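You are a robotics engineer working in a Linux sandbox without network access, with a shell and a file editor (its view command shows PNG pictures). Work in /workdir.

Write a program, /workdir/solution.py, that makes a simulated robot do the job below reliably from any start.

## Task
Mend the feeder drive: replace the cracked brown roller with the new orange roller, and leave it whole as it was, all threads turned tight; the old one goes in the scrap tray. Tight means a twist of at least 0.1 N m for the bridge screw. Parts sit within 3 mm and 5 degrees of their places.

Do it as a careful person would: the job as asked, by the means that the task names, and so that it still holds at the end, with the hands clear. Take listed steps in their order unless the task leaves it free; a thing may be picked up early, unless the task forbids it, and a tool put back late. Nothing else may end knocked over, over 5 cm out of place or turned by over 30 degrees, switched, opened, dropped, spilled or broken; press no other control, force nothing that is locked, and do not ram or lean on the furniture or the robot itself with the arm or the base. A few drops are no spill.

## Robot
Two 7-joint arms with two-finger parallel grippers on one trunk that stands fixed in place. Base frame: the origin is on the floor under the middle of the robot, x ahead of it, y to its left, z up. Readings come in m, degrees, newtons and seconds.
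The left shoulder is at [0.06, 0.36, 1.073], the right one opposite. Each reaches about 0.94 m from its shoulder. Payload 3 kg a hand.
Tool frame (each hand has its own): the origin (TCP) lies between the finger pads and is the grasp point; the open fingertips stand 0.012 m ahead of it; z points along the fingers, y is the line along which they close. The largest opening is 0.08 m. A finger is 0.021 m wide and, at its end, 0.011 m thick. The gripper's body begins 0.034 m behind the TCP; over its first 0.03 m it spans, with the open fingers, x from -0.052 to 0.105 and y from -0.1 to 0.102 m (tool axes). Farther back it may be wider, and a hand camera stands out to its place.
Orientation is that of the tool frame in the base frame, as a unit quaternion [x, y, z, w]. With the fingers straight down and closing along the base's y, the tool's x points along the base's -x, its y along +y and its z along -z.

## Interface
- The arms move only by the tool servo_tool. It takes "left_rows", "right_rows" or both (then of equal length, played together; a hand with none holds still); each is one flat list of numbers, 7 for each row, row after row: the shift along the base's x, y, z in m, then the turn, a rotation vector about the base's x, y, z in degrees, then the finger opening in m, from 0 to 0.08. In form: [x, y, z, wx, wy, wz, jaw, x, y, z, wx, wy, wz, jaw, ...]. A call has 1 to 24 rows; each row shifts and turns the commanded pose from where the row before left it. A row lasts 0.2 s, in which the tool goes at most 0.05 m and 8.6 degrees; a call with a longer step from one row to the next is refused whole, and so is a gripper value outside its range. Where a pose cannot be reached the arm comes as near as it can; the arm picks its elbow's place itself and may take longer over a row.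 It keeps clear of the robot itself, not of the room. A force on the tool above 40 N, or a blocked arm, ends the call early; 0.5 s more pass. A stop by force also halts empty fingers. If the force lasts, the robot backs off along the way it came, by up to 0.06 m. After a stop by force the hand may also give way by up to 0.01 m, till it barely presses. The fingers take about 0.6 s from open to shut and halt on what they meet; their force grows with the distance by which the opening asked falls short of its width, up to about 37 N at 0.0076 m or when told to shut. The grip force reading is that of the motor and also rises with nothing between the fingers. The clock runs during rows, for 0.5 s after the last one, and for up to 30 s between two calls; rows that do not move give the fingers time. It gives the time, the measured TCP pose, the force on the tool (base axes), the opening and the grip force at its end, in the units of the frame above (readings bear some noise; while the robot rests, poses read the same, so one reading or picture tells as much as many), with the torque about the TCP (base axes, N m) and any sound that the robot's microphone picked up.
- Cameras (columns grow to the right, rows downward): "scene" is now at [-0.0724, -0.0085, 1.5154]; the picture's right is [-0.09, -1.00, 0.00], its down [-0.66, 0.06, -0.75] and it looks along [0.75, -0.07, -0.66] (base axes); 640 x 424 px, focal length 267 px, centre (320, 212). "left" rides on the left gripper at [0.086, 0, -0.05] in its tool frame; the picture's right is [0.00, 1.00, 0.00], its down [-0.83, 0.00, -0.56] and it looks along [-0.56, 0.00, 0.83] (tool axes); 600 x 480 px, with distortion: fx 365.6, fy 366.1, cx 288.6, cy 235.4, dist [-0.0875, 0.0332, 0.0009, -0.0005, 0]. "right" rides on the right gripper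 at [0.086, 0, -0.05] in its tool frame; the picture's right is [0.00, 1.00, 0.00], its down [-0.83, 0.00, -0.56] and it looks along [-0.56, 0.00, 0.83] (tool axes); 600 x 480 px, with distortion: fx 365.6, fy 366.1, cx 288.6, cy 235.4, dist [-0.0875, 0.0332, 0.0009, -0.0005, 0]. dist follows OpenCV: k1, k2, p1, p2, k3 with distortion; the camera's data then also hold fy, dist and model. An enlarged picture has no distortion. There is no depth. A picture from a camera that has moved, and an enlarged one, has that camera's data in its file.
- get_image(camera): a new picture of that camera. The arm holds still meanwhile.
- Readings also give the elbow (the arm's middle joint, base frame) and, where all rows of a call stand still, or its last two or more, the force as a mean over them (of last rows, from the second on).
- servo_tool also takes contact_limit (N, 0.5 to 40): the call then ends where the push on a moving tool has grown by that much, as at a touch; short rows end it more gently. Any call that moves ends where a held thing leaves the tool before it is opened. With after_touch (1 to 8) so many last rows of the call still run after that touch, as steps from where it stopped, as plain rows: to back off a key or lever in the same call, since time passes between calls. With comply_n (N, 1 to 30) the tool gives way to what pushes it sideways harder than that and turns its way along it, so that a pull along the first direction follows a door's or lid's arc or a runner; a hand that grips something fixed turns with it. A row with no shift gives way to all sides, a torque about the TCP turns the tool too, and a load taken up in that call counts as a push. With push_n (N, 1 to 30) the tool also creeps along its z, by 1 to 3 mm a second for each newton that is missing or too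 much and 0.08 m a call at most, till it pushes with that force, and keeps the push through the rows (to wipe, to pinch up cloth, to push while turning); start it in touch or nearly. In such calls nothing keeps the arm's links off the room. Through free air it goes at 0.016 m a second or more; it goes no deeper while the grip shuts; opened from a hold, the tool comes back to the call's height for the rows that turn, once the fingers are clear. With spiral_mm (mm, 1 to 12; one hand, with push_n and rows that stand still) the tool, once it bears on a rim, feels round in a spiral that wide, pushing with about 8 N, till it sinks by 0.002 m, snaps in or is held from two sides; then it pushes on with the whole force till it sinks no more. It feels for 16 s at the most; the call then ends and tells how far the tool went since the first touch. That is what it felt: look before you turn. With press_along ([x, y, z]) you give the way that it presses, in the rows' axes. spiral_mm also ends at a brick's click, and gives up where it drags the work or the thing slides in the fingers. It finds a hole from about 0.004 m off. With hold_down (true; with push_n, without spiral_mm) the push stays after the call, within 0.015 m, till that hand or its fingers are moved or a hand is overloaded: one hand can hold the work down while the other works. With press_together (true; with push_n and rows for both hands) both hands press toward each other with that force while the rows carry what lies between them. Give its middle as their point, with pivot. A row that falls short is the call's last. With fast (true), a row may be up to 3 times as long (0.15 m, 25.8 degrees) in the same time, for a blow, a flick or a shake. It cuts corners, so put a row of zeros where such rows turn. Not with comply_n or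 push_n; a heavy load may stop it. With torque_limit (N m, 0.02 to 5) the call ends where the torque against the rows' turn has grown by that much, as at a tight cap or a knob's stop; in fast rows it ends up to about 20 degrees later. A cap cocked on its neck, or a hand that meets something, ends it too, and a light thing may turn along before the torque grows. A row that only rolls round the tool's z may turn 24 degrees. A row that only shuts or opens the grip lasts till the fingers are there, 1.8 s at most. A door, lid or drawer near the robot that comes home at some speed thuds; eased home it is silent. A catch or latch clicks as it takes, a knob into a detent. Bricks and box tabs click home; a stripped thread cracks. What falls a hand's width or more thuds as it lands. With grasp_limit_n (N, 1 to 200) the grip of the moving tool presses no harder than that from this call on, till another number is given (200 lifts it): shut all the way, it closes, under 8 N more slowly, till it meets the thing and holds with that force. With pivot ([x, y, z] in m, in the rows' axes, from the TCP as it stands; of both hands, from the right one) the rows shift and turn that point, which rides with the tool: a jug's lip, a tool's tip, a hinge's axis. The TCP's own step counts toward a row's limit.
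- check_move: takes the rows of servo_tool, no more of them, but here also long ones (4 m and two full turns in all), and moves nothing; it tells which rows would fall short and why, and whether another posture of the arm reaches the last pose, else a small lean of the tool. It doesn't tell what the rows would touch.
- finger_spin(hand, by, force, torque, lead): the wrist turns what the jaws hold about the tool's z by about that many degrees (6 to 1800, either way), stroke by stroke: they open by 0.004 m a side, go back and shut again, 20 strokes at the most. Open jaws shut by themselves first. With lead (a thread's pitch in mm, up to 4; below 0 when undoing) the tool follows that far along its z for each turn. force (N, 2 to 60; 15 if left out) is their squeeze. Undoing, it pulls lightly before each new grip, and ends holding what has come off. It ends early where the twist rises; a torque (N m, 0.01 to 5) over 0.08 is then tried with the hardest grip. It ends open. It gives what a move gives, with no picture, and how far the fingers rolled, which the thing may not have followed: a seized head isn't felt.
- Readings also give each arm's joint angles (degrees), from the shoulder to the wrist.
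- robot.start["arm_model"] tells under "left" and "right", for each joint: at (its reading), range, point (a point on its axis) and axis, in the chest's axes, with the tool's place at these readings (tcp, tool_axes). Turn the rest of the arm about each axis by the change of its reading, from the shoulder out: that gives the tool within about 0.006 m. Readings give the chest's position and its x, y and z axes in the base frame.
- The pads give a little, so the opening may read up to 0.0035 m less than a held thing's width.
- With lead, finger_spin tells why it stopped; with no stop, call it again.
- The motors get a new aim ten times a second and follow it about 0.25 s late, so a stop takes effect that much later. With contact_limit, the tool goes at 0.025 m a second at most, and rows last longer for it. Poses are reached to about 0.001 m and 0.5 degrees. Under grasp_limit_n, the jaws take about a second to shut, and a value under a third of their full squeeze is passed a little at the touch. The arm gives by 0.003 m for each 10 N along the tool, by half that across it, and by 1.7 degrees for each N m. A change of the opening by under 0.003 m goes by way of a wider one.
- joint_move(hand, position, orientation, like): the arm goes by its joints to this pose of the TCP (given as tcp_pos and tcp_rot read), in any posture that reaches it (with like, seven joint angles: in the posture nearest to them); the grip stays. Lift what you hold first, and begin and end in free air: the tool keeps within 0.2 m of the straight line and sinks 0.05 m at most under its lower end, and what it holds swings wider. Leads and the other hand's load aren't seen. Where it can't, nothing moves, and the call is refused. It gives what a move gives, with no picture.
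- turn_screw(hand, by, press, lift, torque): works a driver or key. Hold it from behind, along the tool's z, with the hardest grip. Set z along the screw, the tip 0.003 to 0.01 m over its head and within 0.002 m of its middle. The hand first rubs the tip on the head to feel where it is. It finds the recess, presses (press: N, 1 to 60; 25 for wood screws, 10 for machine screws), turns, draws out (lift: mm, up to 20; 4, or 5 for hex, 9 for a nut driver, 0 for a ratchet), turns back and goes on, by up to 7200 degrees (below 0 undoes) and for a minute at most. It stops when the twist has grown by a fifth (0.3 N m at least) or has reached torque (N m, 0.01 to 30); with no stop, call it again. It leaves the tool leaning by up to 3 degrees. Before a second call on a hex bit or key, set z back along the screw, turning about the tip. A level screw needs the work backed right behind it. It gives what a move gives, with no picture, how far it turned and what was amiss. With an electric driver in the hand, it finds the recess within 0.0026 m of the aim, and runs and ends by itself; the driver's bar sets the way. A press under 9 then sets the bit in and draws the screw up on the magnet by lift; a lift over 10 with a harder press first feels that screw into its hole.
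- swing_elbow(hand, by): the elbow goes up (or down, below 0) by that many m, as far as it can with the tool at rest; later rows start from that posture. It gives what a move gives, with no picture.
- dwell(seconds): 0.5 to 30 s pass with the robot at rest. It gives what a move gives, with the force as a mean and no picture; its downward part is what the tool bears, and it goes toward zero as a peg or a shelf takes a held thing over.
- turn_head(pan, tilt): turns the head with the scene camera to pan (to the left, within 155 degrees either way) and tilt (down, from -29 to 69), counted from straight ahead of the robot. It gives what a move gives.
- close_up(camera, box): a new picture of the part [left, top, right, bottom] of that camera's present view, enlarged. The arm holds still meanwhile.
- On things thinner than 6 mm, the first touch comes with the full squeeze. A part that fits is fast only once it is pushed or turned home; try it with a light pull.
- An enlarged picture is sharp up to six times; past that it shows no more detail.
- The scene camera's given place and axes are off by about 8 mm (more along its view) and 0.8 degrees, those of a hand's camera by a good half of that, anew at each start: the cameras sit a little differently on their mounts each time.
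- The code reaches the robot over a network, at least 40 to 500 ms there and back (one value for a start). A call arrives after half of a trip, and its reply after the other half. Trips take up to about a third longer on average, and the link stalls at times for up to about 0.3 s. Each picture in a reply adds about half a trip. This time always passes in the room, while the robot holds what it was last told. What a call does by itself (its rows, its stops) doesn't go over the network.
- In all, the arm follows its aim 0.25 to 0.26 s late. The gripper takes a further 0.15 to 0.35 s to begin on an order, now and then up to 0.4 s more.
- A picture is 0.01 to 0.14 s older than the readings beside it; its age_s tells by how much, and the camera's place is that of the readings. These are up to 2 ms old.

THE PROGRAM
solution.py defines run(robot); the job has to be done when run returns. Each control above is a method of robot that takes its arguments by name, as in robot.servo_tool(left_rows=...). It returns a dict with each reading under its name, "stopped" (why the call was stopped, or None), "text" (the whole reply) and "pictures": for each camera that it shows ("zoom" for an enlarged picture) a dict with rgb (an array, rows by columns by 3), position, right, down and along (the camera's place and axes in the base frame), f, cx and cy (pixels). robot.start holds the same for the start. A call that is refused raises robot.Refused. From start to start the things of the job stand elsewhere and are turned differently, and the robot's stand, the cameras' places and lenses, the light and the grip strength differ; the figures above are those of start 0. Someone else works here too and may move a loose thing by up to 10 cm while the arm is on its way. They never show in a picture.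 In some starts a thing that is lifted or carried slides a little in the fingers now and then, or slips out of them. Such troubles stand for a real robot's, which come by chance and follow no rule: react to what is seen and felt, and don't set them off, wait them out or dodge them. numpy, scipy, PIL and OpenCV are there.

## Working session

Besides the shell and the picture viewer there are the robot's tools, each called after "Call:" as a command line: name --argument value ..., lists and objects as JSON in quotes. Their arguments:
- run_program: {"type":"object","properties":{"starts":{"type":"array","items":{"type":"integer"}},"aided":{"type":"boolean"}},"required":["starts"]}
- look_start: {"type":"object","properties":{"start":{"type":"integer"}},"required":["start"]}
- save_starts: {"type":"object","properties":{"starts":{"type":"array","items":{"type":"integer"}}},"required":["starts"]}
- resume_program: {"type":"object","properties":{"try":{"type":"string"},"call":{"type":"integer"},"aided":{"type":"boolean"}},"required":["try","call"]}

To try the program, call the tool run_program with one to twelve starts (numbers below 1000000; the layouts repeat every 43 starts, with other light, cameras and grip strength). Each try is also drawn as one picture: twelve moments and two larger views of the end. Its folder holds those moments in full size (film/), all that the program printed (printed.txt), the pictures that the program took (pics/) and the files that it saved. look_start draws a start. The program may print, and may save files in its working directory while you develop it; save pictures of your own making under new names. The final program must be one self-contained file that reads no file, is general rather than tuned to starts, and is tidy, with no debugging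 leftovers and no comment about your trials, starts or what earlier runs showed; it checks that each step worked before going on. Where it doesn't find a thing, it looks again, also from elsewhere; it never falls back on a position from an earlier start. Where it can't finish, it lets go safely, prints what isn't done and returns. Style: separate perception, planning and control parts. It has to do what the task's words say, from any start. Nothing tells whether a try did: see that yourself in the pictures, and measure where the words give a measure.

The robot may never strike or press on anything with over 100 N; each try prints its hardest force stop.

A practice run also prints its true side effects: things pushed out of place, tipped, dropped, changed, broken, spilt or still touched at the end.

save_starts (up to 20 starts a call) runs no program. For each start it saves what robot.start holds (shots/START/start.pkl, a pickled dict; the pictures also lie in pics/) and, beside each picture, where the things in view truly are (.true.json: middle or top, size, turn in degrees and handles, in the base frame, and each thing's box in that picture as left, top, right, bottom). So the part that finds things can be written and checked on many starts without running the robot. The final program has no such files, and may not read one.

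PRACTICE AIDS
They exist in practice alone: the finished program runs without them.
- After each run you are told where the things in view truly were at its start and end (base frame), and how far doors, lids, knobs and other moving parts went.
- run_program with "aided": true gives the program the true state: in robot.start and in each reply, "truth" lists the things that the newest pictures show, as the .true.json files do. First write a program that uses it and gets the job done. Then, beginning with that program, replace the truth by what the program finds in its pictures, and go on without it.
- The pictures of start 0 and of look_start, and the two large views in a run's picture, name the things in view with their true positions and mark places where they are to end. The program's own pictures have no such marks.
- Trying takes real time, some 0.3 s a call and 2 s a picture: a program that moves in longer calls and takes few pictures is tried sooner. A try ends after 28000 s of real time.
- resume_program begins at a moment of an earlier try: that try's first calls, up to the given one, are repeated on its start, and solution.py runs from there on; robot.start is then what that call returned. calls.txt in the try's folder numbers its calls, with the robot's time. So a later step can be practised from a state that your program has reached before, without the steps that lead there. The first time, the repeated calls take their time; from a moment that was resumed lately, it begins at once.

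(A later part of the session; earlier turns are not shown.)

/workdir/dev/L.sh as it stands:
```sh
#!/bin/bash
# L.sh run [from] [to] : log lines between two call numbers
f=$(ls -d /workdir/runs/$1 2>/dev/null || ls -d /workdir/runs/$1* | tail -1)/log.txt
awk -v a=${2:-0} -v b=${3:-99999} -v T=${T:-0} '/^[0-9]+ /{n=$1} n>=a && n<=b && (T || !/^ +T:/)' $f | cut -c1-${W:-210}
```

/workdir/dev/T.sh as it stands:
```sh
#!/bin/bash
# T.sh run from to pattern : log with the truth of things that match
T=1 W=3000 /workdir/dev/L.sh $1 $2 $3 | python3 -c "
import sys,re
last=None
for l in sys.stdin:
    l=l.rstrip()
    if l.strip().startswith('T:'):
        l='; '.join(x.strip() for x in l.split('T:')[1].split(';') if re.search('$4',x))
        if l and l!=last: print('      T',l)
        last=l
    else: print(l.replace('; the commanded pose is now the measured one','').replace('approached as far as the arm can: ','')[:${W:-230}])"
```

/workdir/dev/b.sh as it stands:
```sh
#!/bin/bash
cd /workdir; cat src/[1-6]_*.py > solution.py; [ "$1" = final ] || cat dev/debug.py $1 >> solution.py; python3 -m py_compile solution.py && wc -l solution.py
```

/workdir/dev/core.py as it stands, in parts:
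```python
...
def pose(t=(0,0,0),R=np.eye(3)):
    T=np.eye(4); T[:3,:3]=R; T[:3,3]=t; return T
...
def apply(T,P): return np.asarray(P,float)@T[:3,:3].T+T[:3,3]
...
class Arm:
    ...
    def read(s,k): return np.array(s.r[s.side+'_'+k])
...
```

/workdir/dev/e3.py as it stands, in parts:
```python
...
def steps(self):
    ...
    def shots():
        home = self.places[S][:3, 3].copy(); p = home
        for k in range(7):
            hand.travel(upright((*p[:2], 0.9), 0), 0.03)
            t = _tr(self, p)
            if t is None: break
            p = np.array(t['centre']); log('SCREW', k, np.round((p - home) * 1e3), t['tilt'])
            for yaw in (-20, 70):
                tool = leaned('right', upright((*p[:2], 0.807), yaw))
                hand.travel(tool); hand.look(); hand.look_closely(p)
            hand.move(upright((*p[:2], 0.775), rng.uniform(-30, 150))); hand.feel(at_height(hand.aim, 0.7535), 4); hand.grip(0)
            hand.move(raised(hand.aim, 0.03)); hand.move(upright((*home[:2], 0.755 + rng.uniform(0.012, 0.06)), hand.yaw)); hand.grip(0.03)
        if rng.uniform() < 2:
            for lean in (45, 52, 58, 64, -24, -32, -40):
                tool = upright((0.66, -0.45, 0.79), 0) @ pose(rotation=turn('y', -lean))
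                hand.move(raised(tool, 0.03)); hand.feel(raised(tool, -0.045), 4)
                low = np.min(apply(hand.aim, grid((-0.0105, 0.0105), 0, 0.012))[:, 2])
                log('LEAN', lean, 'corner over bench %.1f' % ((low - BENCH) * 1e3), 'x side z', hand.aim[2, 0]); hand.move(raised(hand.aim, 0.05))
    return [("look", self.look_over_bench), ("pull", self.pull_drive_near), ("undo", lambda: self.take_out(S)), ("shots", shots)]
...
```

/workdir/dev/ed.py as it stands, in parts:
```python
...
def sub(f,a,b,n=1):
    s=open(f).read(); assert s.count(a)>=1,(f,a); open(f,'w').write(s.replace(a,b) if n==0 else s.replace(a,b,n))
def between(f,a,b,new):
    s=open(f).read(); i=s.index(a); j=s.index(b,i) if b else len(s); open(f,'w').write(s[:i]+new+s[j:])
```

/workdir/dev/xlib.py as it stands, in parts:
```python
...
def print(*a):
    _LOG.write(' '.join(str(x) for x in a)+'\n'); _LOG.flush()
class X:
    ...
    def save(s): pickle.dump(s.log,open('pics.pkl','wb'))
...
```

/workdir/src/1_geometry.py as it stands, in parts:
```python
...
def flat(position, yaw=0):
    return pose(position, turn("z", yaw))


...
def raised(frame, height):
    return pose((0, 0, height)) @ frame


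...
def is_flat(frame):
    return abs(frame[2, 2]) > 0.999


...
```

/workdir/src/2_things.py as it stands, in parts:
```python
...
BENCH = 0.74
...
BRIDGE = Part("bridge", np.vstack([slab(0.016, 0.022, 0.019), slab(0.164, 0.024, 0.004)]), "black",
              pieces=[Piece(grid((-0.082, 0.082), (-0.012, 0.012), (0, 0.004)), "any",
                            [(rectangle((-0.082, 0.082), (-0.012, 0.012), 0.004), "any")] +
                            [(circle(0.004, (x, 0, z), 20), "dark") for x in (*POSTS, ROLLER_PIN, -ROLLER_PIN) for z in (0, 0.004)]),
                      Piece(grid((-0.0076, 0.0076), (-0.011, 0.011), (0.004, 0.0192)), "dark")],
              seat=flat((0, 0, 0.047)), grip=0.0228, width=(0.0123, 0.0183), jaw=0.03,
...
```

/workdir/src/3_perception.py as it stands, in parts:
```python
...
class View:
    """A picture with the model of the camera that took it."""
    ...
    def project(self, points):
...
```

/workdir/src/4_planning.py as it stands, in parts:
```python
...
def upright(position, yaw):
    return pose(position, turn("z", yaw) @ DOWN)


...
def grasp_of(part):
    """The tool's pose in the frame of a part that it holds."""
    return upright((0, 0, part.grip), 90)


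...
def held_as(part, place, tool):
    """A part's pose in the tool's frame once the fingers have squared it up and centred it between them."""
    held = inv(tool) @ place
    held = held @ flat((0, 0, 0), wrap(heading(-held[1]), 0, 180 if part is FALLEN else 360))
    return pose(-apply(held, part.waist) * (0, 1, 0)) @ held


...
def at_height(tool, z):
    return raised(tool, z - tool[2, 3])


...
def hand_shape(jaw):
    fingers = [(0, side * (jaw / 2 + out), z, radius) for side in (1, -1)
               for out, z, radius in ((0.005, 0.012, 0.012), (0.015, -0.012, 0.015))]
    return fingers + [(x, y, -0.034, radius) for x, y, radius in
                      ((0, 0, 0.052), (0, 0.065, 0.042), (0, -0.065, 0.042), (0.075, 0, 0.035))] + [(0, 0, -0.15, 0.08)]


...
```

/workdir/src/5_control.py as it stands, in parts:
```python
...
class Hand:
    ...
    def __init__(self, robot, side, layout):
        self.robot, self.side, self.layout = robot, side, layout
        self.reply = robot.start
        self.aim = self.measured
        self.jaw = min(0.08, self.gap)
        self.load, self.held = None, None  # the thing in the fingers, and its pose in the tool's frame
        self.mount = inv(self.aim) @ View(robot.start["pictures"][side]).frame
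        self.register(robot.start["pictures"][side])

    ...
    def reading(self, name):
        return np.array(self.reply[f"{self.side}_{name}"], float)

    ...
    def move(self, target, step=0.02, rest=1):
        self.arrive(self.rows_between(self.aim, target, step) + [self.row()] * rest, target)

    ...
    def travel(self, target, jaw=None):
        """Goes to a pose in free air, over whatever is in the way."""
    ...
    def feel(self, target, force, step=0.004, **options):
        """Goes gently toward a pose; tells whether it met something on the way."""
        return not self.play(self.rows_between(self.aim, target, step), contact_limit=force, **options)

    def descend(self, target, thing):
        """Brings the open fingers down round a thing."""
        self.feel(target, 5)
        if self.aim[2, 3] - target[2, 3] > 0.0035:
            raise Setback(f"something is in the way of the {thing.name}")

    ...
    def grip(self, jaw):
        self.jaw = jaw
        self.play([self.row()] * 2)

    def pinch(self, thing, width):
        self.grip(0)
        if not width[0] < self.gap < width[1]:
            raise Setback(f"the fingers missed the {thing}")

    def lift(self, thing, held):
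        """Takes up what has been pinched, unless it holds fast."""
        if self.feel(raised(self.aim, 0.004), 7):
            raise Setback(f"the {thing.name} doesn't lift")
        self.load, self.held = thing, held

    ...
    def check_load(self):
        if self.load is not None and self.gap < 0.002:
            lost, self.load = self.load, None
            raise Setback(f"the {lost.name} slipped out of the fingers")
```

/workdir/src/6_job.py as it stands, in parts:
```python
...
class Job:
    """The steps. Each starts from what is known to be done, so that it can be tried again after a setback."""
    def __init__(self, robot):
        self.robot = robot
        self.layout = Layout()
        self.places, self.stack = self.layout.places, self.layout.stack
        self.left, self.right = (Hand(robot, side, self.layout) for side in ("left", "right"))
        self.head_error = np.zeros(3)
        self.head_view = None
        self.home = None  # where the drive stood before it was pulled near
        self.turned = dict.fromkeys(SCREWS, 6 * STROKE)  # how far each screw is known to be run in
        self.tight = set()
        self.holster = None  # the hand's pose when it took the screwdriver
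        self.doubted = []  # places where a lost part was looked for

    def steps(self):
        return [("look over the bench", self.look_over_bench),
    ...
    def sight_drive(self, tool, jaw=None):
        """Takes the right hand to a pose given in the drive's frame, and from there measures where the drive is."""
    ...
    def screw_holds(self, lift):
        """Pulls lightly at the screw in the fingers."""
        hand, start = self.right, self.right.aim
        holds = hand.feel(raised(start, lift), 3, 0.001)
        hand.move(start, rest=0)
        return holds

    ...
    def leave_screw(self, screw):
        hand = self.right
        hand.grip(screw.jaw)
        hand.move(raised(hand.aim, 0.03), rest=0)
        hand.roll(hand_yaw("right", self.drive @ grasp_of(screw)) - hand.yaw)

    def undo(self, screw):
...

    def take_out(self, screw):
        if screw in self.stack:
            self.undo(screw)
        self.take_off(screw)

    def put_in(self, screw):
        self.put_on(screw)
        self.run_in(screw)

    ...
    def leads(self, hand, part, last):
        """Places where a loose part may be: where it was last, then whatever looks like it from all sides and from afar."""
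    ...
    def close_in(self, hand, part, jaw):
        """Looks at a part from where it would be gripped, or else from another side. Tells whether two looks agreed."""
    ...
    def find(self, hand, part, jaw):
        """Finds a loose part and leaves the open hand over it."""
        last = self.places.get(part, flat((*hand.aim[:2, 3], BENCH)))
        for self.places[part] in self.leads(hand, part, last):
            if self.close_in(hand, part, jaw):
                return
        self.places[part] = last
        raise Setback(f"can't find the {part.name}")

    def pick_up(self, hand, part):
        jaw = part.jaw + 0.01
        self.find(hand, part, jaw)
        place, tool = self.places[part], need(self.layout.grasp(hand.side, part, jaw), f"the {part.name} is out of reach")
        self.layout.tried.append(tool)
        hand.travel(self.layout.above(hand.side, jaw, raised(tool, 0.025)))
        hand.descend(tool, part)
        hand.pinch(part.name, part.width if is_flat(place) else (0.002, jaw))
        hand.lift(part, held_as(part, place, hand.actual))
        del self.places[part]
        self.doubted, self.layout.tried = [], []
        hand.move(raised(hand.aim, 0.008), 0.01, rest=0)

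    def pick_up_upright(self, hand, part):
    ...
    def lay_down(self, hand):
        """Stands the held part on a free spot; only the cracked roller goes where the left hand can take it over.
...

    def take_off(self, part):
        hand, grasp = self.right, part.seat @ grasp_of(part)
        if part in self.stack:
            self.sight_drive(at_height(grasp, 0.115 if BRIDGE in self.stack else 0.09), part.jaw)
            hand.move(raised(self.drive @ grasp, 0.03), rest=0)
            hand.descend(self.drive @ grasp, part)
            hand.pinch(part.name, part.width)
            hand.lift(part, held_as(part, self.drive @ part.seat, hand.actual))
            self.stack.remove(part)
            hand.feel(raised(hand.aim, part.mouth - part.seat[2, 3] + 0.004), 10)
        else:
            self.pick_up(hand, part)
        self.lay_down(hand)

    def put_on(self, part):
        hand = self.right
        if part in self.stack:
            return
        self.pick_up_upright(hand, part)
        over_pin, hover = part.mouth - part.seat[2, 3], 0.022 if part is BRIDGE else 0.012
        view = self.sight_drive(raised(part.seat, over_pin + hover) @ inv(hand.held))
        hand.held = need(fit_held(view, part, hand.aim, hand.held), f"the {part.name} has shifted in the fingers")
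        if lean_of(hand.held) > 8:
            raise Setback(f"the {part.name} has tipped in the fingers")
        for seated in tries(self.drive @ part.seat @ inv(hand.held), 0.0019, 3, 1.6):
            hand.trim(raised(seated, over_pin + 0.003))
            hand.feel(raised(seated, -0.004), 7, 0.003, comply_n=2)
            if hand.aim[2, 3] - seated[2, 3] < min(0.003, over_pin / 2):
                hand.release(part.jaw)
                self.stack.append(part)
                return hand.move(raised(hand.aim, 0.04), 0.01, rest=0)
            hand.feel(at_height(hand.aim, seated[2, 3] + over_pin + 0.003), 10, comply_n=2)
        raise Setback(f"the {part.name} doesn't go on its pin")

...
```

```bash
cd /workdir; cp -r src dev/src_061; cat dev/ed.py; cat > /tmp/p.py <<'EOF'
exec(open('/workdir/dev/ed.py').read())
sub(P, '''    return fingers + [(x, y, -0.034, radius) for x, y, radius in
                      ((0, 0, 0.052), (0, 0.065, 0.042), (0, -0.065, 0.042), (0.075, 0, 0.035))] + [(0, 0, -0.15, 0.08)]
''', '''    body = [(x, y, z, radius) for z in (-0.034, -0.1)
            for x, y, radius in ((0, 0, 0.052), (0, 0.065, 0.042), (0, -0.065, 0.042), (0.075, 0, 0.035))]
    return fingers + body + [(0, 0, -0.15, 0.08)]
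''')
sub(C, '''        self.mount = inv(self.aim) @ View''', '''        self.dropped = None  # the spot on the bench over which a thing last slipped
        self.mount = inv(self.aim) @ View''')
sub(C, '''    def lift(self, thing, held):
        """Takes up what has been pinched, unless it holds fast."""
        if self.feel(raised(self.aim, 0.004), 7):
''', '''    def lift(self, thing, held, height):
        """Takes up what has been pinched, unless it holds fast."""
        if self.feel(raised(self.aim, height), 7):
''')
sub(C, '''            lost, self.load = self.load, None
''', '''            lost, self.load, self.dropped = self.load, None, flat((*self.aim[:2, 3], BENCH))
''')
sub(J, '''        self.doubted = []  # places where a lost part was looked for
''', '''        self.doubted = []  # places where a lost part was looked for
        self.misses = []  # places where the fingers shut on nothing
''')
sub(J, '''    def take_out(self, screw):
        if screw in self.stack:
            self.undo(screw)
        self.take_off(screw)

    def put_in(self, screw):
        self.put_on(screw)
''', '''    def feel_for(self, screw):
        """Feels for a lost screw in its hole, where it hardly shows. If it is loose there, it goes on the bench."""
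        hand = self.right
        if screw in self.stack or screw in self.places:
            return
        hand.feel(raised(self.hover(screw, screw.jaw + 0.01), 0.001), 5)
        hand.grip(0)
        if screw.width[0] < hand.gap < screw.width[1]:
            if not self.screw_holds(0.004):
                hand.lift(screw, inv(raised(grasp_of(screw), 0.001)), 0.01)
                return self.lay_down(hand)
            self.stack.append(screw)
        self.leave_screw(screw)

    def take_out(self, screw):
        self.feel_for(screw)
        if screw in self.stack:
            self.undo(screw)
        self.take_off(screw)

    def put_in(self, screw):
        self.feel_for(screw)
        self.put_on(screw)
''')
sub(J, '''        last = self.places.get(part, flat((*hand.aim[:2, 3], BENCH)))
        for self.places[part] in self.leads(hand, part, last):
            if self.close_in(hand, part, jaw):
                return
''', '''        last = self.places.get(part, hand.dropped)
        for self.places[part] in self.leads(hand, part, last):
            if self.close_in(hand, part, jaw):
                if sum(norm(apply(self.places[part], part.waist) - miss) < 0.008 for miss in self.misses) < 2:
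                    return
''')
sub(J, '''        hand.pinch(part.name, part.width if is_flat(place) else (0.002, jaw))
        hand.lift(part, held_as(part, place, hand.actual))
        del self.places[part]
        self.doubted, self.layout.tried = [], []
        hand.move(raised(hand.aim, 0.008), 0.01, rest=0)
''', '''        hand.grip(0)
        if hand.gap < 0.002:
            self.misses.append(apply(place, part.waist))
        hand.check_grip(part.name, part.width if is_flat(place) else (0.002, jaw))
        hand.lift(part, held_as(part, place, hand.actual), 0.012)
        del self.places[part]
        self.doubted, self.misses, self.layout.tried = [], [], []
''')
sub(C, '''        self.grip(0)
        if not width[0] < self.gap < width[1]:
''', '''        self.grip(0)
        self.check_grip(thing, width)

    def check_grip(self, thing, width):
        if not width[0] < self.gap < width[1]:
''')
between(J, '    def take_off(self, part):', '    def put_on(self, part):', '''    def hover(self, part, jaw):
        """Brings the open hand over a part's seat; returns the pose in which it would hold the part there."""
        grasp = part.seat @ grasp_of(part)
        self.sight_drive(at_height(grasp, 0.115 if BRIDGE in self.stack else 0.09), jaw)
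        self.right.move(raised(self.drive @ grasp, 0.03), rest=0)
        return self.drive @ grasp

    def take_off(self, part):
        hand = self.right
        if part in self.stack:
            hand.descend(self.hover(part, part.jaw), part)
            hand.pinch(part.name, part.width)
            hand.lift(part, held_as(part, self.drive @ part.seat, hand.actual), 0.004)
            self.stack.remove(part)
            hand.feel(raised(hand.aim, part.mouth - part.seat[2, 3] + 0.004), 10)
        else:
            self.pick_up(hand, part)
        self.lay_down(hand)

''')
EOF
python3 /tmp/p.py; grep -n 'def put_on' -B3 -A3 src/6_job.py; grep -n "turned\[" src/6_job.py
```

```text
G,T,V,P,C,J=['/workdir/src/'+f for f in ('1_geometry.py','2_things.py','3_perception.py','4_planning.py','5_control.py','6_job.py')]
def sub(f,a,b,n=1):
    s=open(f).read(); assert s.count(a)>=1,(f,a); open(f,'w').write(s.replace(a,b) if n==0 else s.replace(a,b,n))
def between(f,a,b,new):
    s=open(f).read(); i=s.index(a); j=s.index(b,i) if b else len(s); open(f,'w').write(s[:i]+new+s[j:])
434-            self.pick_up(hand, part)
435-        self.lay_down(hand)
436-
437:    def put_on(self, part):
438-        hand = self.right
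439-        if part in self.stack:
440-            return
238:            self.turned[screw] = max(0, self.turned[screw] - STROKE)
239:            if not self.turned[screw] and not self.screw_holds(0.002):
249:            self.swing_back(screw, raised(start, LEAD * np.clip((THREAD - self.turned[screw]) / STROKE, 0, 2)))
253:            self.turned[screw] += stroke
254:            if self.turned[screw] > THREAD + 700 or (self.turned[screw] > THREAD and stroke < 100):
259:            self.turned[screw] = 0
```

```bash
cd /workdir; cat > /tmp/p.py <<'EOF'
exec(open('/workdir/dev/ed.py').read())
sub(C, '''        self.dropped = None  # the spot on the bench over which a thing last slipped
''', '')
sub(C, '''            lost, self.load, self.dropped = self.load, None, flat((*self.aim[:2, 3], BENCH))
''', '''            lost, self.load = self.load, None
''')
sub(J, 'self.places.get(part, hand.dropped)', 'self.places.get(part, flat((*hand.aim[:2, 3], BENCH)))')
sub(J, '''        hand = self.right
        if screw in self.stack or screw in self.places:
''', '''        hand, lost_at = self.right, self.right.aim
        if screw in self.stack or screw in self.places:
''')
sub(J, '''            self.stack.append(screw)
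        self.leave_screw(screw)
''', '''            self.stack.append(screw)
        self.leave_screw(screw)
        hand.travel(lost_at)
''')
EOF
python3 /tmp/p.py
cat > /tmp/x.py <<'EOF'
SEED = 0
PLAN = lambda u: {'screw': [u(.0,.06)]}
def KEEP(self, S): return S[:3]+[S[11]]
EOF
ls /tmp/x.py; cat dev/e2.py /tmp/x.py > /tmp/e.py; dev/b.sh /tmp/e.py; grep -n "SEED\|PLAN" runs/061_start19/*.py 2>/dev/null | head; ls runs/061_start19 | head
```

```text
/tmp/x.py
1937 solution.py
1901:    rng = np.random.default_rng(zlib.crc32(self.robot.start['pictures']['scene']['rgb'].tobytes()) + SEED)
1902:    _drop['plan'] = PLAN(lambda a, b: rng.uniform(a, b))
1905:SEED=1
1906:PLAN=lambda u:{'screw':[u(.0,.06),0,0,0,0,0,0]}
calls.txt
clutter.npy
film
film.png
log.txt
meta.pkl
pics
printed.txt
solution.py
```

```bash
cd /workdir; cat > /tmp/x.py <<'EOF'
SEED = 1
PLAN = lambda u: {'screw': [u(.0,.06),0,0,0,0,0,0]}
def KEEP(self, S): return S[:3]+[S[11]]
EOF
tail -3 runs/061_start19/solution.py; cat dev/e2.py /tmp/x.py > /tmp/e.py; dev/b.sh /tmp/e.py
```

```text
SEED=1
PLAN=lambda u:{'screw':[u(.0,.06),0,0,0,0,0,0]}
def KEEP(self,S): return S[:3]+[S[11]]
1937 solution.py
```

Call:
run_program --starts '[6,16,19,3]' --aided true

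```text
start 6: the program ran to its end; ended at 287 s after 132 calls; force stops 0; side effects: none; picture: runs/062_start6/film.png
truly, at the start (base frame, m): feeder drive base middle [0.735, -0.167, 0.767], turned -45.0 degrees; tape sprocket middle [0.719, -0.151, 0.772], turned -45.0 degrees; new orange roller middle [0.646, -0.349, 0.749], turned 78.0 degrees; brass spacer middle [0.751, -0.183, 0.781], turned -45.0 degrees; steel bridge middle [0.735, -0.167, 0.797], turned -45.0 degrees; bridge screw middle [0.685, -0.118, 0.789], turned -45.0 degrees; bridge screw middle [0.785, -0.216, 0.789], turned -45.0 degrees; cracked brown roller middle [0.751, -0.183, 0.768], turned -45.0 degrees; scrap top [0.85, 0.2, 0.744], turned -90.0 degrees; cross screwdriver middle [0.832, -0.356, 0.846], turned -107.0 degrees; scrap tray middle [0.85, 0.2, 0.755], turned -90.0 degrees
truly, at the end (base frame, m): feeder drive base middle [0.735, -0.167, 0.767], turned -45.0 degrees; tape sprocket middle [0.719, -0.151, 0.772], turned -45.0 degrees; new orange roller middle [0.646, -0.349, 0.749], turned 78.0 degrees; brass spacer middle [0.751, -0.182, 0.781], turned -45.0 degrees; steel bridge middle [0.735, -0.167, 0.797], turned -45.0 degrees; bridge screw middle [0.685, -0.117, 0.789], turned -45.0 degrees; bridge screw middle [0.754, -0.225, 0.763], turned -23.0 degrees; cracked brown roller middle [0.751, -0.182, 0.768], turned -45.0 degrees; scrap top [0.85, 0.2, 0.744], turned -90.0 degrees
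dropped screw 63
Trying to take out the first screw: the screw slipped (emulated)
Trying to take out the first screw: something is in the way of the screw
Trying to take out the first screw: something is in the way of the screw
Trying to take out the first screw: something is in the way of the screw
Trying to take out the first screw: something is in the way of the screw
Trying to take out the first screw: something is in the way of the screw
Trying to take out the first screw: something is in the way of the screw
Not done: take out the first screw; put in the first screw

start 16: the program ran to its end; ended at 396 s after 217 calls; force stops 0; side effects: none; picture: runs/062_start16/film.png
truly, at the start (base frame, m): feeder drive base middle [0.715, 0.024, 0.767], turned -115.0 degrees; tape sprocket middle [0.725, 0.044, 0.772], turned -115.0 degrees; new orange roller middle [0.795, -0.226, 0.749], turned 124.0 degrees; brass spacer middle [0.706, 0.003, 0.781], turned -115.0 degrees; steel bridge middle [0.715, 0.024, 0.797], turned -115.0 degrees; bridge screw middle [0.745, 0.087, 0.789], turned -115.0 degrees; bridge screw middle [0.685, -0.039, 0.789], turned -115.0 degrees; cracked brown roller middle [0.706, 0.003, 0.768], turned -115.0 degrees; scrap top [0.85, 0.25, 0.744], turned -90.0 degrees; cross screwdriver middle [0.832, -0.306, 0.846], turned -107.0 degrees; scrap tray middle [0.85, 0.25, 0.755], turned -90.0 degrees
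truly, at the end (base frame, m): feeder drive base middle [0.693, -0.054, 0.767], turned -116.0 degrees; tape sprocket middle [0.703, -0.034, 0.772], turned -116.0 degrees; new orange roller middle [0.795, -0.226, 0.749], turned 124.0 degrees; brass spacer middle [0.684, -0.074, 0.781], turned -116.0 degrees; steel bridge middle [0.693, -0.054, 0.797], turned -116.0 degrees; bridge screw middle [0.724, 0.009, 0.789], turned -116.0 degrees; bridge screw middle [0.663, -0.117, 0.79], turned 108.0 degrees; cracked brown roller middle [0.684, -0.074, 0.768], turned -116.0 degrees; scrap top [0.85, 0.25, 0.744], turned -90.0 degrees
dropped screw 77
Trying to take out the first screw: the screw slipped (emulated)
The feeder drive is mended.

start 19: the program ran to its end; ended at 352 s after 161 calls; force stops 0; side effects: none; picture: runs/062_start19/film.png
truly, at the start (base frame, m): feeder drive base middle [0.67, -0.07, 0.767], turned -85.0 degrees; tape sprocket middle [0.669, -0.048, 0.772], turned -85.0 degrees; new orange roller middle [0.601, -0.255, 0.749], turned -103.0 degrees; brass spacer middle [0.672, -0.093, 0.781], turned -85.0 degrees; steel bridge middle [0.67, -0.07, 0.797], turned -85.0 degrees; bridge screw middle [0.664, -0.001, 0.789], turned -85.0 degrees; bridge screw middle [0.676, -0.14, 0.789], turned -85.0 degrees; cracked brown roller middle [0.672, -0.093, 0.768], turned -85.0 degrees; scrap top [0.8, 0.25, 0.744], turned -90.0 degrees; cross screwdriver middle [0.782, -0.306, 0.846], turned -107.0 degrees; scrap tray middle [0.8, 0.25, 0.755], turned -90.0 degrees
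truly, at the end (base frame, m): feeder drive base middle [0.67, -0.072, 0.767], turned -85.0 degrees; tape sprocket middle [0.668, -0.049, 0.772], turned -85.0 degrees; new orange roller middle [0.601, -0.255, 0.749], turned -103.0 degrees; brass spacer middle [0.672, -0.094, 0.781], turned -86.0 degrees; steel bridge middle [0.67, -0.072, 0.797], turned -85.0 degrees; bridge screw middle [0.665, -0.002, 0.789], turned -85.0 degrees; bridge screw middle [0.676, -0.142, 0.79], turned -151.0 degrees; cracked brown roller middle [0.672, -0.094, 0.768], turned -86.0 degrees; scrap top [0.8, 0.25, 0.744], turned -90.0 degrees; cross screwdriver middle [0.782, -0.306, 0.846], turned -107.0 degrees
dropped screw 64
Trying to take out the first screw: the screw slipped (emulated)
The feeder drive is mended.

start 3: the program ran to its end; ended at 392 s after 190 calls; force stops 0; side effects: none; picture: runs/062_start3/film.png
truly, at the start (base frame, m): feeder drive base middle [0.696, 0.046, 0.767], turned -40.0 degrees; tape sprocket middle [0.679, 0.06, 0.772], turned -40.0 degrees; new orange roller middle [0.733, -0.215, 0.749], turned 180.0 degrees; brass spacer middle [0.713, 0.031, 0.781], turned -40.0 degrees; steel bridge middle [0.696, 0.046, 0.797], turned -40.0 degrees; bridge screw middle [0.643, 0.091, 0.789], turned -40.0 degrees; bridge screw middle [0.749, 0.0, 0.789], turned -40.0 degrees; cracked brown roller middle [0.713, 0.031, 0.768], turned -40.0 degrees; scrap top [0.8, 0.25, 0.744], turned -90.0 degrees; cross screwdriver middle [0.782, -0.306, 0.846], turned -107.0 degrees; scrap tray middle [0.8, 0.25, 0.755], turned -90.0 degrees
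truly, at the end (base frame, m): feeder drive base middle [0.678, 0.043, 0.767], turned -41.0 degrees; tape sprocket middle [0.661, 0.058, 0.772], turned -41.0 degrees; new orange roller middle [0.733, -0.215, 0.749], turned 180.0 degrees; steel bridge middle [0.678, 0.043, 0.797], turned -41.0 degrees; bridge screw middle [0.625, 0.089, 0.789], turned -41.0 degrees; bridge screw middle [0.731, -0.003, 0.789], turned 61.0 degrees; cracked brown roller middle [0.695, 0.028, 0.768], turned -41.0 degrees; scrap top [0.8, 0.25, 0.744], turned -90.0 degrees; cross screwdriver middle [0.782, -0.306, 0.846], turned -107.0 degrees
dropped screw 77
Trying to take out the first screw: the screw slipped (emulated)
The feeder drive is mended.
```

```bash
cd /workdir; dev/T.sh 062_start6 62 125 'screwb|basef' | grep -v 'locate screw None' | grep -v 'recover.withdraw' | grep -v 'fit fit_part' | grep -v '^[0-9]* close_up' | cut -c1-170 | head -70
```

```text
62 r take_off.lay_down.travel t131 [ 728.7 -229.8  799.3] y45/0.2 F [-0.5, -0.2, -0.4] Mz -0.01 g 0.0155 j2,45,10
63 r lay_down.travel.grip t132 [ 728.9 -229.8  799.5] y45/0.2 F [0.1, 0.6, -0.6] Mz -0.01 g 0.0001 j2,45,10
!!! dropped screw 63
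!!! Trying to take out the first screw: the screw slipped (emulated)
67 r hover.sight_drive.travel t139 [ 784.4 -216.2  854.3] y45/0.3 F [1.1, -0.1, -0.4] Mz -0.01 g 0.029 j3,49,11
68 get_image right feel_for.hover.sight_drive
      T basef [735, -167, 767] -45.0/0; screwb [685, -117, 789] -45.0/0; screwb [754, -225, 763] -23.0/0
      search orange [ 514. -464.  740.] y0 q0.00
      fit fit_drive [ 734.6 -167.2  740. ] y-44.8/0.1 q0.92 d [ 0.3 -1.   0.1]
69 r feel_for.hover.move t141 [ 785.  -216.   835.1] y45/0.2 F [0.3, -0.7, -0.5] Mz -0.02 g 0.029 j4,51,11
70 r take_out.feel_for.feel t143 [ 785.3 -216.9  807.9] y45/0.4 F [0.7, -0.4, 0.1] Mz -0.02 g 0.029 j4,54,10
71 r take_out.feel_for.grip t144 [ 785.4 -216.9  808. ] y45/0.3 F [-0.2, 0.8, 0.4] Mz 0.01 g 0.0 j4,54,10
72 r feel_for.leave_screw.grip t146 [ 785.3 -216.9  808. ] y45/0.4 F [0.1, 0.0, -0.7] Mz -0.02 g 0.0191 j4,54,10
73 r feel_for.leave_screw.move t147 [ 784.6 -218.6  838.4] y45/0.3 F [-0.3, 0.2, 0.4] Mz 0.0 g 0.0191 j3,51,10
74 r feel_for.leave_screw.roll t148 [ 784.7 -218.3  838.4] y45/0.4 F [0.0, -0.4, -0.3] Mz 0.01 g 0.0191 j3,51,10
75 r take_out.feel_for.travel t150 [ 729.2 -229.9  851.8] y45/0.3 F [0.1, 0.1, -0.4] Mz -0.04 g 0.0191 j1,39,11
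76 r find.leads.travel t153 [ 699.7 -231.1  937.6] y0/0.2 F [0.0, 0.5, -0.4] Mz -0.02 g 0.0801 j7,26,6
      locate screw (array([ 752.4, -223.9,  762.2]), 'y3/0 q0.79')
      locate screw (array([ 755.4, -250.3,  760.6]), 'y135/68 q0.49')
84 r find.close_in.travel t179 [ 749.4 -229.2  828.1] y45/0.5 F [0.3, -0.1, -0.6] Mz 0.01 g 0.0289 j2,45,10
86 r take_off.pick_up.travel t182 [ 748.8 -229.7  801.6] y45/0.4 F [-0.1, -0.3, 0.1] Mz 0.03 g 0.0289 j2,48,10
87 r take_off.pick_up.feel t184 [ 750.  -229.2  780.6] y45/0.3 F [-0.4, -0.7, 2.0] Mz 0.04 g 0.0289 j3,50,10 stopped in row 7 (right hand): touch
!!! Trying to take out the first screw: something is in the way of the screw
91 r find.close_in.travel t191 [ 752.1 -226.4  822.4] y59/16.1 F [0.2, 0.3, -0.1] Mz -0.04 g 0.0289 j-11,45,22
93 r take_off.pick_up.travel t194 [ 753.5 -223.4  811.5] y45/0.1 F [-0.3, -0.1, 0.9] Mz -0.02 g 0.0289 j3,48,10
94 r take_off.pick_up.feel t196 [ 754.1 -223.3  783. ] y45/0.3 F [1.1, -0.1, 0.6] Mz -0.01 g 0.0289 j3,51,9 stopped in row 9 (right hand): touch
!!! Trying to take out the first screw: something is in the way of the screw
98 r find.close_in.travel t204 [ 753.9 -225.4  822.3] y60/24.0 F [-0.2, 0.7, 0.8] Mz -0.04 g 0.0289 j-16,46,27
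100 r take_off.pick_up.travel t208 [ 750.2 -226.4  799.2] y45/0.4 F [0.0, -0.2, -0.1] Mz 0.01 g 0.0289 j4,48,9
101 r take_off.pick_up.feel t210 [ 750.8 -227.6  782.3] y45/0.3 F [0.0, -0.2, -0.4] Mz -0.03 g 0.0289 j4,50,8 stopped in row 7 (right hand): touch
!!! Trying to take out the first screw: something is in the way of the screw
105 r find.close_in.travel t218 [ 752.9 -224.6  820.1] y60/23.9 F [-0.7, -0.7, 0.4] Mz -0.01 g 0.0289 j-16,46,27
107 r take_off.pick_up.travel t221 [ 755.1 -221.8  816.3] y60/23.9 F [-0.1, -0.5, -0.4] Mz 0.01 g 0.0289 j-16,47,27
108 r take_off.pick_up.feel t223 [ 754.8 -221.7  800.6] y60/23.9 F [-0.6, 0.0, 0.0] Mz -0.04 g 0.0288 j-15,49,27 stopped in row 6 (right hand): touch
!!! Trying to take out the first screw: something is in the way of the screw
112 r find.close_in.travel t231 [ 751.1 -224.7  826.6] y30/0.1 F [-0.5, -0.1, 0.9] Mz 0.04 g 0.0289 j5,45,7
114 r take_off.pick_up.travel t235 [ 751.5 -227.4  819.6] y60/16.0 F [-0.1, 0.4, -0.2] Mz -0.01 g 0.0289 j-10,45,21
115 r take_off.pick_up.feel t237 [ 752.  -227.2  801.1] y60/16.0 F [0.3, 0.4, 0.8] Mz 0.0 g 0.0289 j-9,47,20 stopped in row 7 (right hand): touch
!!! Trying to take out the first screw: something is in the way of the screw
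119 r find.close_in.travel t248 [ 751.  -224.2  824.7] y195/0.2 F [-0.4, 0.1, -0.9] Mz 0.0 g 0.0289 j-18,52,36
121 r find.close_in.travel t260 [ 747.6 -224.   824.7] y15/0.0 F [0.2, -0.2, -0.2] Mz 0.0 g 0.0289 j7,45,4
122 r find.close_in.travel t262 [ 747.6 -224.1  824.6] y15/0.0 F [0.7, -0.7, 0.8] Mz -0.03 g 0.0289 j7,45,4
124 r take_off.pick_up.travel t268 [ 748.2 -227.3  810.4] y195/0.4 F [0.3, -0.1, -0.7] Mz -0.01 g 0.0289 j-17,53,35
125 r take_off.pick_up.travel t269 [ 749.5 -226.4  810.6] y195/0.4 F [-1.4, 0.5, 0.1] Mz 0.02 g 0.0289 j-17,53,35
```

```bash
cd /workdir; cat dev/t41.py | head -20; ls runs/062_start6/pics | tr '\n' ' ' | sed 's/[0-9]*_[a-z]*.json//g' | cut -c1-900; dev/T.sh 062_start6 84 131 'screwb' | grep '^      T'
```

```text
exec(open('/workdir/dev/lib.py').read())
import sys
ims=[]
for a in sys.argv[1:]:
    run,ns=a.split(':'); ns=[int(x) for x in ns.split(',')]
    for m,v in runviews(run):
        if m['n'] in ns:
            im=Image.fromarray(v.image.astype(np.uint8)); im=im.resize((400,320),Image.LANCZOS); ImageDraw.Draw(im).text((3,3),f"{run} {m['n']} {v.size}",fill=(255,255,0)); ims.append(im)
sheet(ims,4)
 000_left.png  000_right.png  000_scene.png  006_scene.png  007_zoom.png  010_right.png  012_right.png  015_right.png  019_zoom.png  022_right.png  074_right.png  088_right.png  099_zoom.png  100_zoom.png  101_zoom.png  102_zoom.png  104_zoom.png  105_zoom.png  106_zoom.png  109_zoom.png  117_zoom.png  126_zoom.png  134_zoom.png  142_zoom.png  150_zoom.png  154_zoom.png 
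      T screwb [685, -117, 789] -45.0/0; screwb [754, -225, 763] -23.0/0
```

```bash
cd /workdir; python3 -c "
from PIL import Image
a=Image.open('runs/062_start6/pics/088_right.png').convert('RGB');b=Image.open('runs/062_start6/pics/109_zoom.png').convert('RGB').resize((600,480))
m=Image.new('RGB',(1200,480));m.paste(a,(0,0));m.paste(b,(600,0));m.save('m.png')"
```

```text
(no output)
```

View /workdir/m.png

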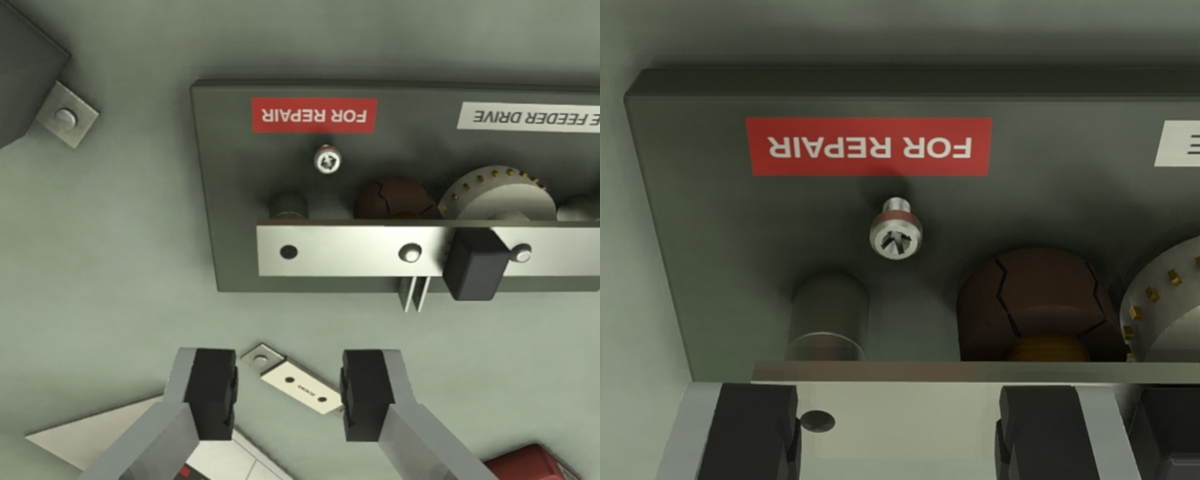

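```bash
cd /workdir; cat > /tmp/e.py <<'EOF'

def run(robot):
    import PIL.Image as I, PIL.ImageDraw as D
    cam = np.array(robot.start['pictures']['scene']['position'])
    robot.turn_head(pan=-15, tilt=25)
    robot.servo_tool(right_rows=[0,0,0.04,0,0,0,0.029]*4)
    p = np.array([0.45, -0.12, 1.28]); ims = []
    d = (p - cam) / norm(p - cam)
    z = np.cross(d, (0, 0, -1)); z /= norm(z); z *= np.sign(z[1])
    for k, (x, y) in enumerate([(d, np.cross(z, d)), (np.cross(d, z), d)]):
        for s in (1, -1):
            R = np.c_[s * x, s * y, z]
            try:
                r = robot.joint_move(hand='right', position=p.tolist(), orientation=Rotation.from_matrix(R).as_quat().tolist()); break
            except robot.Refused as e: print(e)
        T = pose(r['right_tcp_pos'], Rotation.from_quat(r['right_tcp_rot']).as_matrix())
        v = View(robot.get_image(camera='scene')['pictures']['scene'])
        c = v.project(apply(T, (0, 0, -0.04)))
        v = View(robot.close_up(camera='scene', box=np.r_[c - (54, 50), c + (54, 50)].tolist())['pictures']['zoom'])
        im = I.fromarray(v.image.astype(np.uint8)); dr = D.Draw(im)
        for a in np.arange(-0.06, 0.061, 0.01):
            for b in np.arange(-0.06, 0.021, 0.01):
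                q = v.project(apply(T, (0, a, b) if k == 0 else (a, 0, b))); rr = 3 if abs(a) < 1e-6 and abs(b) < 1e-6 else 1
                dr.ellipse([q[0] - rr, q[1] - rr, q[0] + rr, q[1] + rr], fill=(255, 0, 0))
        ims.append(im)
    m = I.new('RGB', (ims[0].width * 2, ims[0].height)); m.paste(ims[0], (0, 0)); m.paste(ims[1], (ims[0].width, 0)); m.save('hand.png')
EOF
dev/b.sh /tmp/e.py
```

```text
1931 solution.py
```

Call:
run_program --starts '[0]' --aided true

```text
start 0: the program ran to its end; ended at 16 s after 8 calls; force stops 0; side effects: none; picture: runs/063_start0/film.png
truly, at the start (base frame, m): feeder drive base middle [0.826, -0.167, 0.767], turned -36.0 degrees; tape sprocket middle [0.808, -0.154, 0.772], turned -36.0 degrees; new orange roller middle [0.697, -0.413, 0.749], turned -144.0 degrees; brass spacer middle [0.844, -0.18, 0.781], turned -36.0 degrees; steel bridge middle [0.826, -0.167, 0.797], turned -36.0 degrees; bridge screw middle [0.769, -0.126, 0.789], turned -36.0 degrees; bridge screw middle [0.883, -0.208, 0.789], turned -36.0 degrees; cracked brown roller middle [0.844, -0.18, 0.768], turned -36.0 degrees; scrap top [0.78, 0.055, 0.744], turned 74.0 degrees; cross screwdriver middle [0.832, -0.356, 0.846], turned -107.0 degrees; scrap tray middle [0.78, 0.055, 0.755], turned 74.0 degrees
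truly, at the end (base frame, m): feeder drive base middle [0.826, -0.167, 0.767], turned -36.0 degrees; tape sprocket middle [0.808, -0.154, 0.772], turned -36.0 degrees; new orange roller middle [0.697, -0.413, 0.749], turned -144.0 degrees; steel bridge middle [0.826, -0.167, 0.797], turned -36.0 degrees; bridge screw middle [0.769, -0.126, 0.789], turned -36.0 degrees; cracked brown roller middle [0.844, -0.18, 0.768], turned -36.0 degrees; scrap top [0.78, 0.055, 0.744], turned 74.0 degrees; scrap tray middle [0.78, 0.055, 0.755], turned 74.0 degrees
```

View /workdir/runs/063_start0/hand.png

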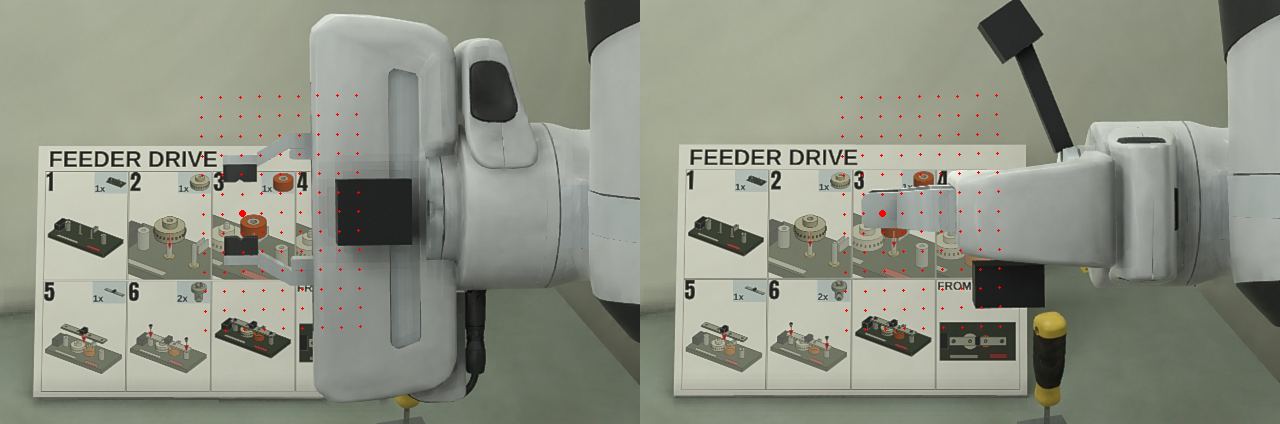

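```bash
cd /workdir; cat > /tmp/e.py <<'EOF'

def probe(self):
    hand = self.right
    self.sight_drive(upright((0.05, 0, 0.115), 90), 0.029)
    for u, v, yaw in ((0.054, -0.034, 90), (0.054, -0.044, 90), (0.054, -0.06, 90), (0.085, -0.034, 90), (0.115, -0.034, 90), (0.0, -0.04, 90), (0.054, -0.034, 270)):
        hand.travel(self.drive @ upright((u, v, 0.09), yaw), 0.029)
        t = hand.feel(self.drive @ upright((u, v, 0.027), yaw), 3, 0.002)
        print(u, v, yaw, t, np.round((inv(self.drive) @ hand.measured)[:3, 3], 4), hand.reading('wrist_force'), hand.reading('moment'))
        hand.move(self.drive @ upright((u, v, 0.09), yaw))
_steps = Job.steps
Job.steps = lambda self: _steps(self)[:1] + [('probe', lambda: probe(self))]
EOF
dev/b.sh /tmp/e.py
```

```text
1916 solution.py
```

Call:
run_program --starts '[6]' --aided true

```text
start 6: the program ran to its end; ended at 441 s after 169 calls; force stops 7, the hardest at 66 N; side effects: none; picture: runs/064_start6/film.png
truly, at the start (base frame, m): feeder drive base middle [0.735, -0.167, 0.767], turned -45.0 degrees; tape sprocket middle [0.719, -0.151, 0.772], turned -45.0 degrees; new orange roller middle [0.646, -0.349, 0.749], turned 78.0 degrees; brass spacer middle [0.751, -0.183, 0.781], turned -45.0 degrees; steel bridge middle [0.735, -0.167, 0.797], turned -45.0 degrees; bridge screw middle [0.685, -0.118, 0.789], turned -45.0 degrees; bridge screw middle [0.785, -0.216, 0.789], turned -45.0 degrees; cracked brown roller middle [0.751, -0.183, 0.768], turned -45.0 degrees; scrap top [0.85, 0.2, 0.744], turned -90.0 degrees; cross screwdriver middle [0.832, -0.356, 0.846], turned -107.0 degrees; scrap tray middle [0.85, 0.2, 0.755], turned -90.0 degrees
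truly, at the end (base frame, m): feeder drive base middle [0.735, -0.167, 0.767], turned -45.0 degrees; tape sprocket middle [0.719, -0.151, 0.772], turned -45.0 degrees; new orange roller middle [0.646, -0.349, 0.749], turned 78.0 degrees; brass spacer middle [0.751, -0.183, 0.781], turned -45.0 degrees; steel bridge middle [0.735, -0.167, 0.797], turned -45.0 degrees; bridge screw middle [0.685, -0.118, 0.789], turned -45.0 degrees; bridge screw middle [0.785, -0.216, 0.789], turned -45.0 degrees; cracked brown roller middle [0.751, -0.183, 0.768], turned -45.0 degrees; scrap top [0.85, 0.2, 0.744], turned -90.0 degrees
0.2 0.1] [ 0.03 -0.03 -0.01]
0.085 -0.034 90 True [ 0.087  -0.0346  0.0355] [-0.1 -0.7 -0.3] [ 0.01  0.02 -0.01]
Trying to probe: the right hand was stopped on its way
0.054 -0.034 90 True [ 0.0554 -0.0338  0.0414] [-0.4 -0.3  0.1] [0.02 0.03 0.02]
0.054 -0.044 90 True [ 0.0522 -0.0428  0.0364] [-0.3 -0.2  0.3] [ 0.04  0.03 -0.01]
0.054 -0.06 90 True [ 0.0545 -0.0593  0.0292] [0.2 0.  0.2] [ 0.01  0.02 -0.02]
0.085 -0.034 90 True [ 0.0844 -0.0349  0.0351] [-0.2 -0.1  0.6] [-0.01  0.01  0.  ]
Trying to probe: the right hand was stopped on its way
0.054 -0.034 90 True [ 0.0536 -0.0337  0.0394] [-0.1 -0.3  0.3] [0.   0.02 0.  ]
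0.054 -0.044 90 True [ 0.0564 -0.0434  0.0352] [-0.2 -0.7  1.2] [ 0.02 -0.03 -0.02]
0.054 -0.06 90 True [ 0.0521 -0.0605  0.0286] [-0.1 -0.9  2. ] [0.04 0.02 0.01]
0.085 -0.034 90 True [ 0.0852 -0.0332  0.0361] [ 0.3 -0.5  0. ] [-0.02  0.01 -0.02]
Trying to probe: the right hand was stopped on its way
0.054 -0.034 90 True [ 0.0559 -0.0321  0.0393] [ 0.1  0.  -0.2] [ 0.    0.03 -0.01]
0.054 -0.044 90 True [ 0.0531 -0.0441  0.0335] [ 0.2  0.  -0.5] [ 0.02  0.01 -0.02]
0.054 -0.06 90 True [ 0.0543 -0.0615  0.0281] [ 0.   0.1 -0.2] [ 0.03  0.02 -0.01]
0.085 -0.034 90 True [ 0.0849 -0.0337  0.0358] [-0.1 -1.1 -0.5] [0.05 0.06 0.01]
Trying to probe: the right hand was stopped on its way
0.054 -0.034 90 True [ 0.0532 -0.0353  0.0394] [-0.2  0.2 -0.2] [-0.01 -0.02  0.01]
0.054 -0.044 90 True [ 0.0518 -0.0441  0.0354] [-0.6 -1.3  0.4] [ 0.01 -0.03  0.02]
0.054 -0.06 90 True [ 0.0561 -0.0599  0.0276] [ 0.2 -0.8  0.4] [ 0.02 -0.01 -0.01]
0.085 -0.034 90 True [ 0.0838 -0.0339  0.0363] [-0.1  0.1 -0.5] [-0.03  0.01 -0.01]
Trying to probe: the right hand was stopped on its way
0.054 -0.034 90 True [ 0.0552 -0.034   0.0405] [-0.5 -0.5  0.3] [ 0.04 -0.01  0.01]
0.054 -0.044 90 True [ 0.0543 -0.0432  0.037 ] [ 0.  -0.1 -0.8] [ 0.   -0.01 -0.01]
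0.054 -0.06 90 True [ 0.0535 -0.0607  0.0289] [ 0.9  0.6 -0.5] [-0.02  0.02 -0.01]
0.085 -0.034 90 True [ 0.0845 -0.0325  0.0366] [ 0.  -0.1  1.1] [-0.04 -0.04  0.  ]
Trying to probe: the right hand was stopped on its way
0.054 -0.034 90 True [ 0.0563 -0.0325  0.0385] [-0.3 -0.1 -0.1] [0.04 0.05 0.  ]
0.054 -0.044 90 True [ 0.0515 -0.0445  0.0332] [ 0.5  0.5 -0.7] [ 0.01 -0.01  0.01]
0.054 -0.06 90 True [ 0.0555 -0.0605  0.0275] [0.2 0.2 0.2] [-0.05 -0.01  0.01]
0.085 -0.034 90 True [ 0.085  -0.0348  0.0343] [-0.2 -1.2  0.5] [0.01 0.02 0.  ]
Trying to probe: the right hand was stopped on its way
Not done: probe
```

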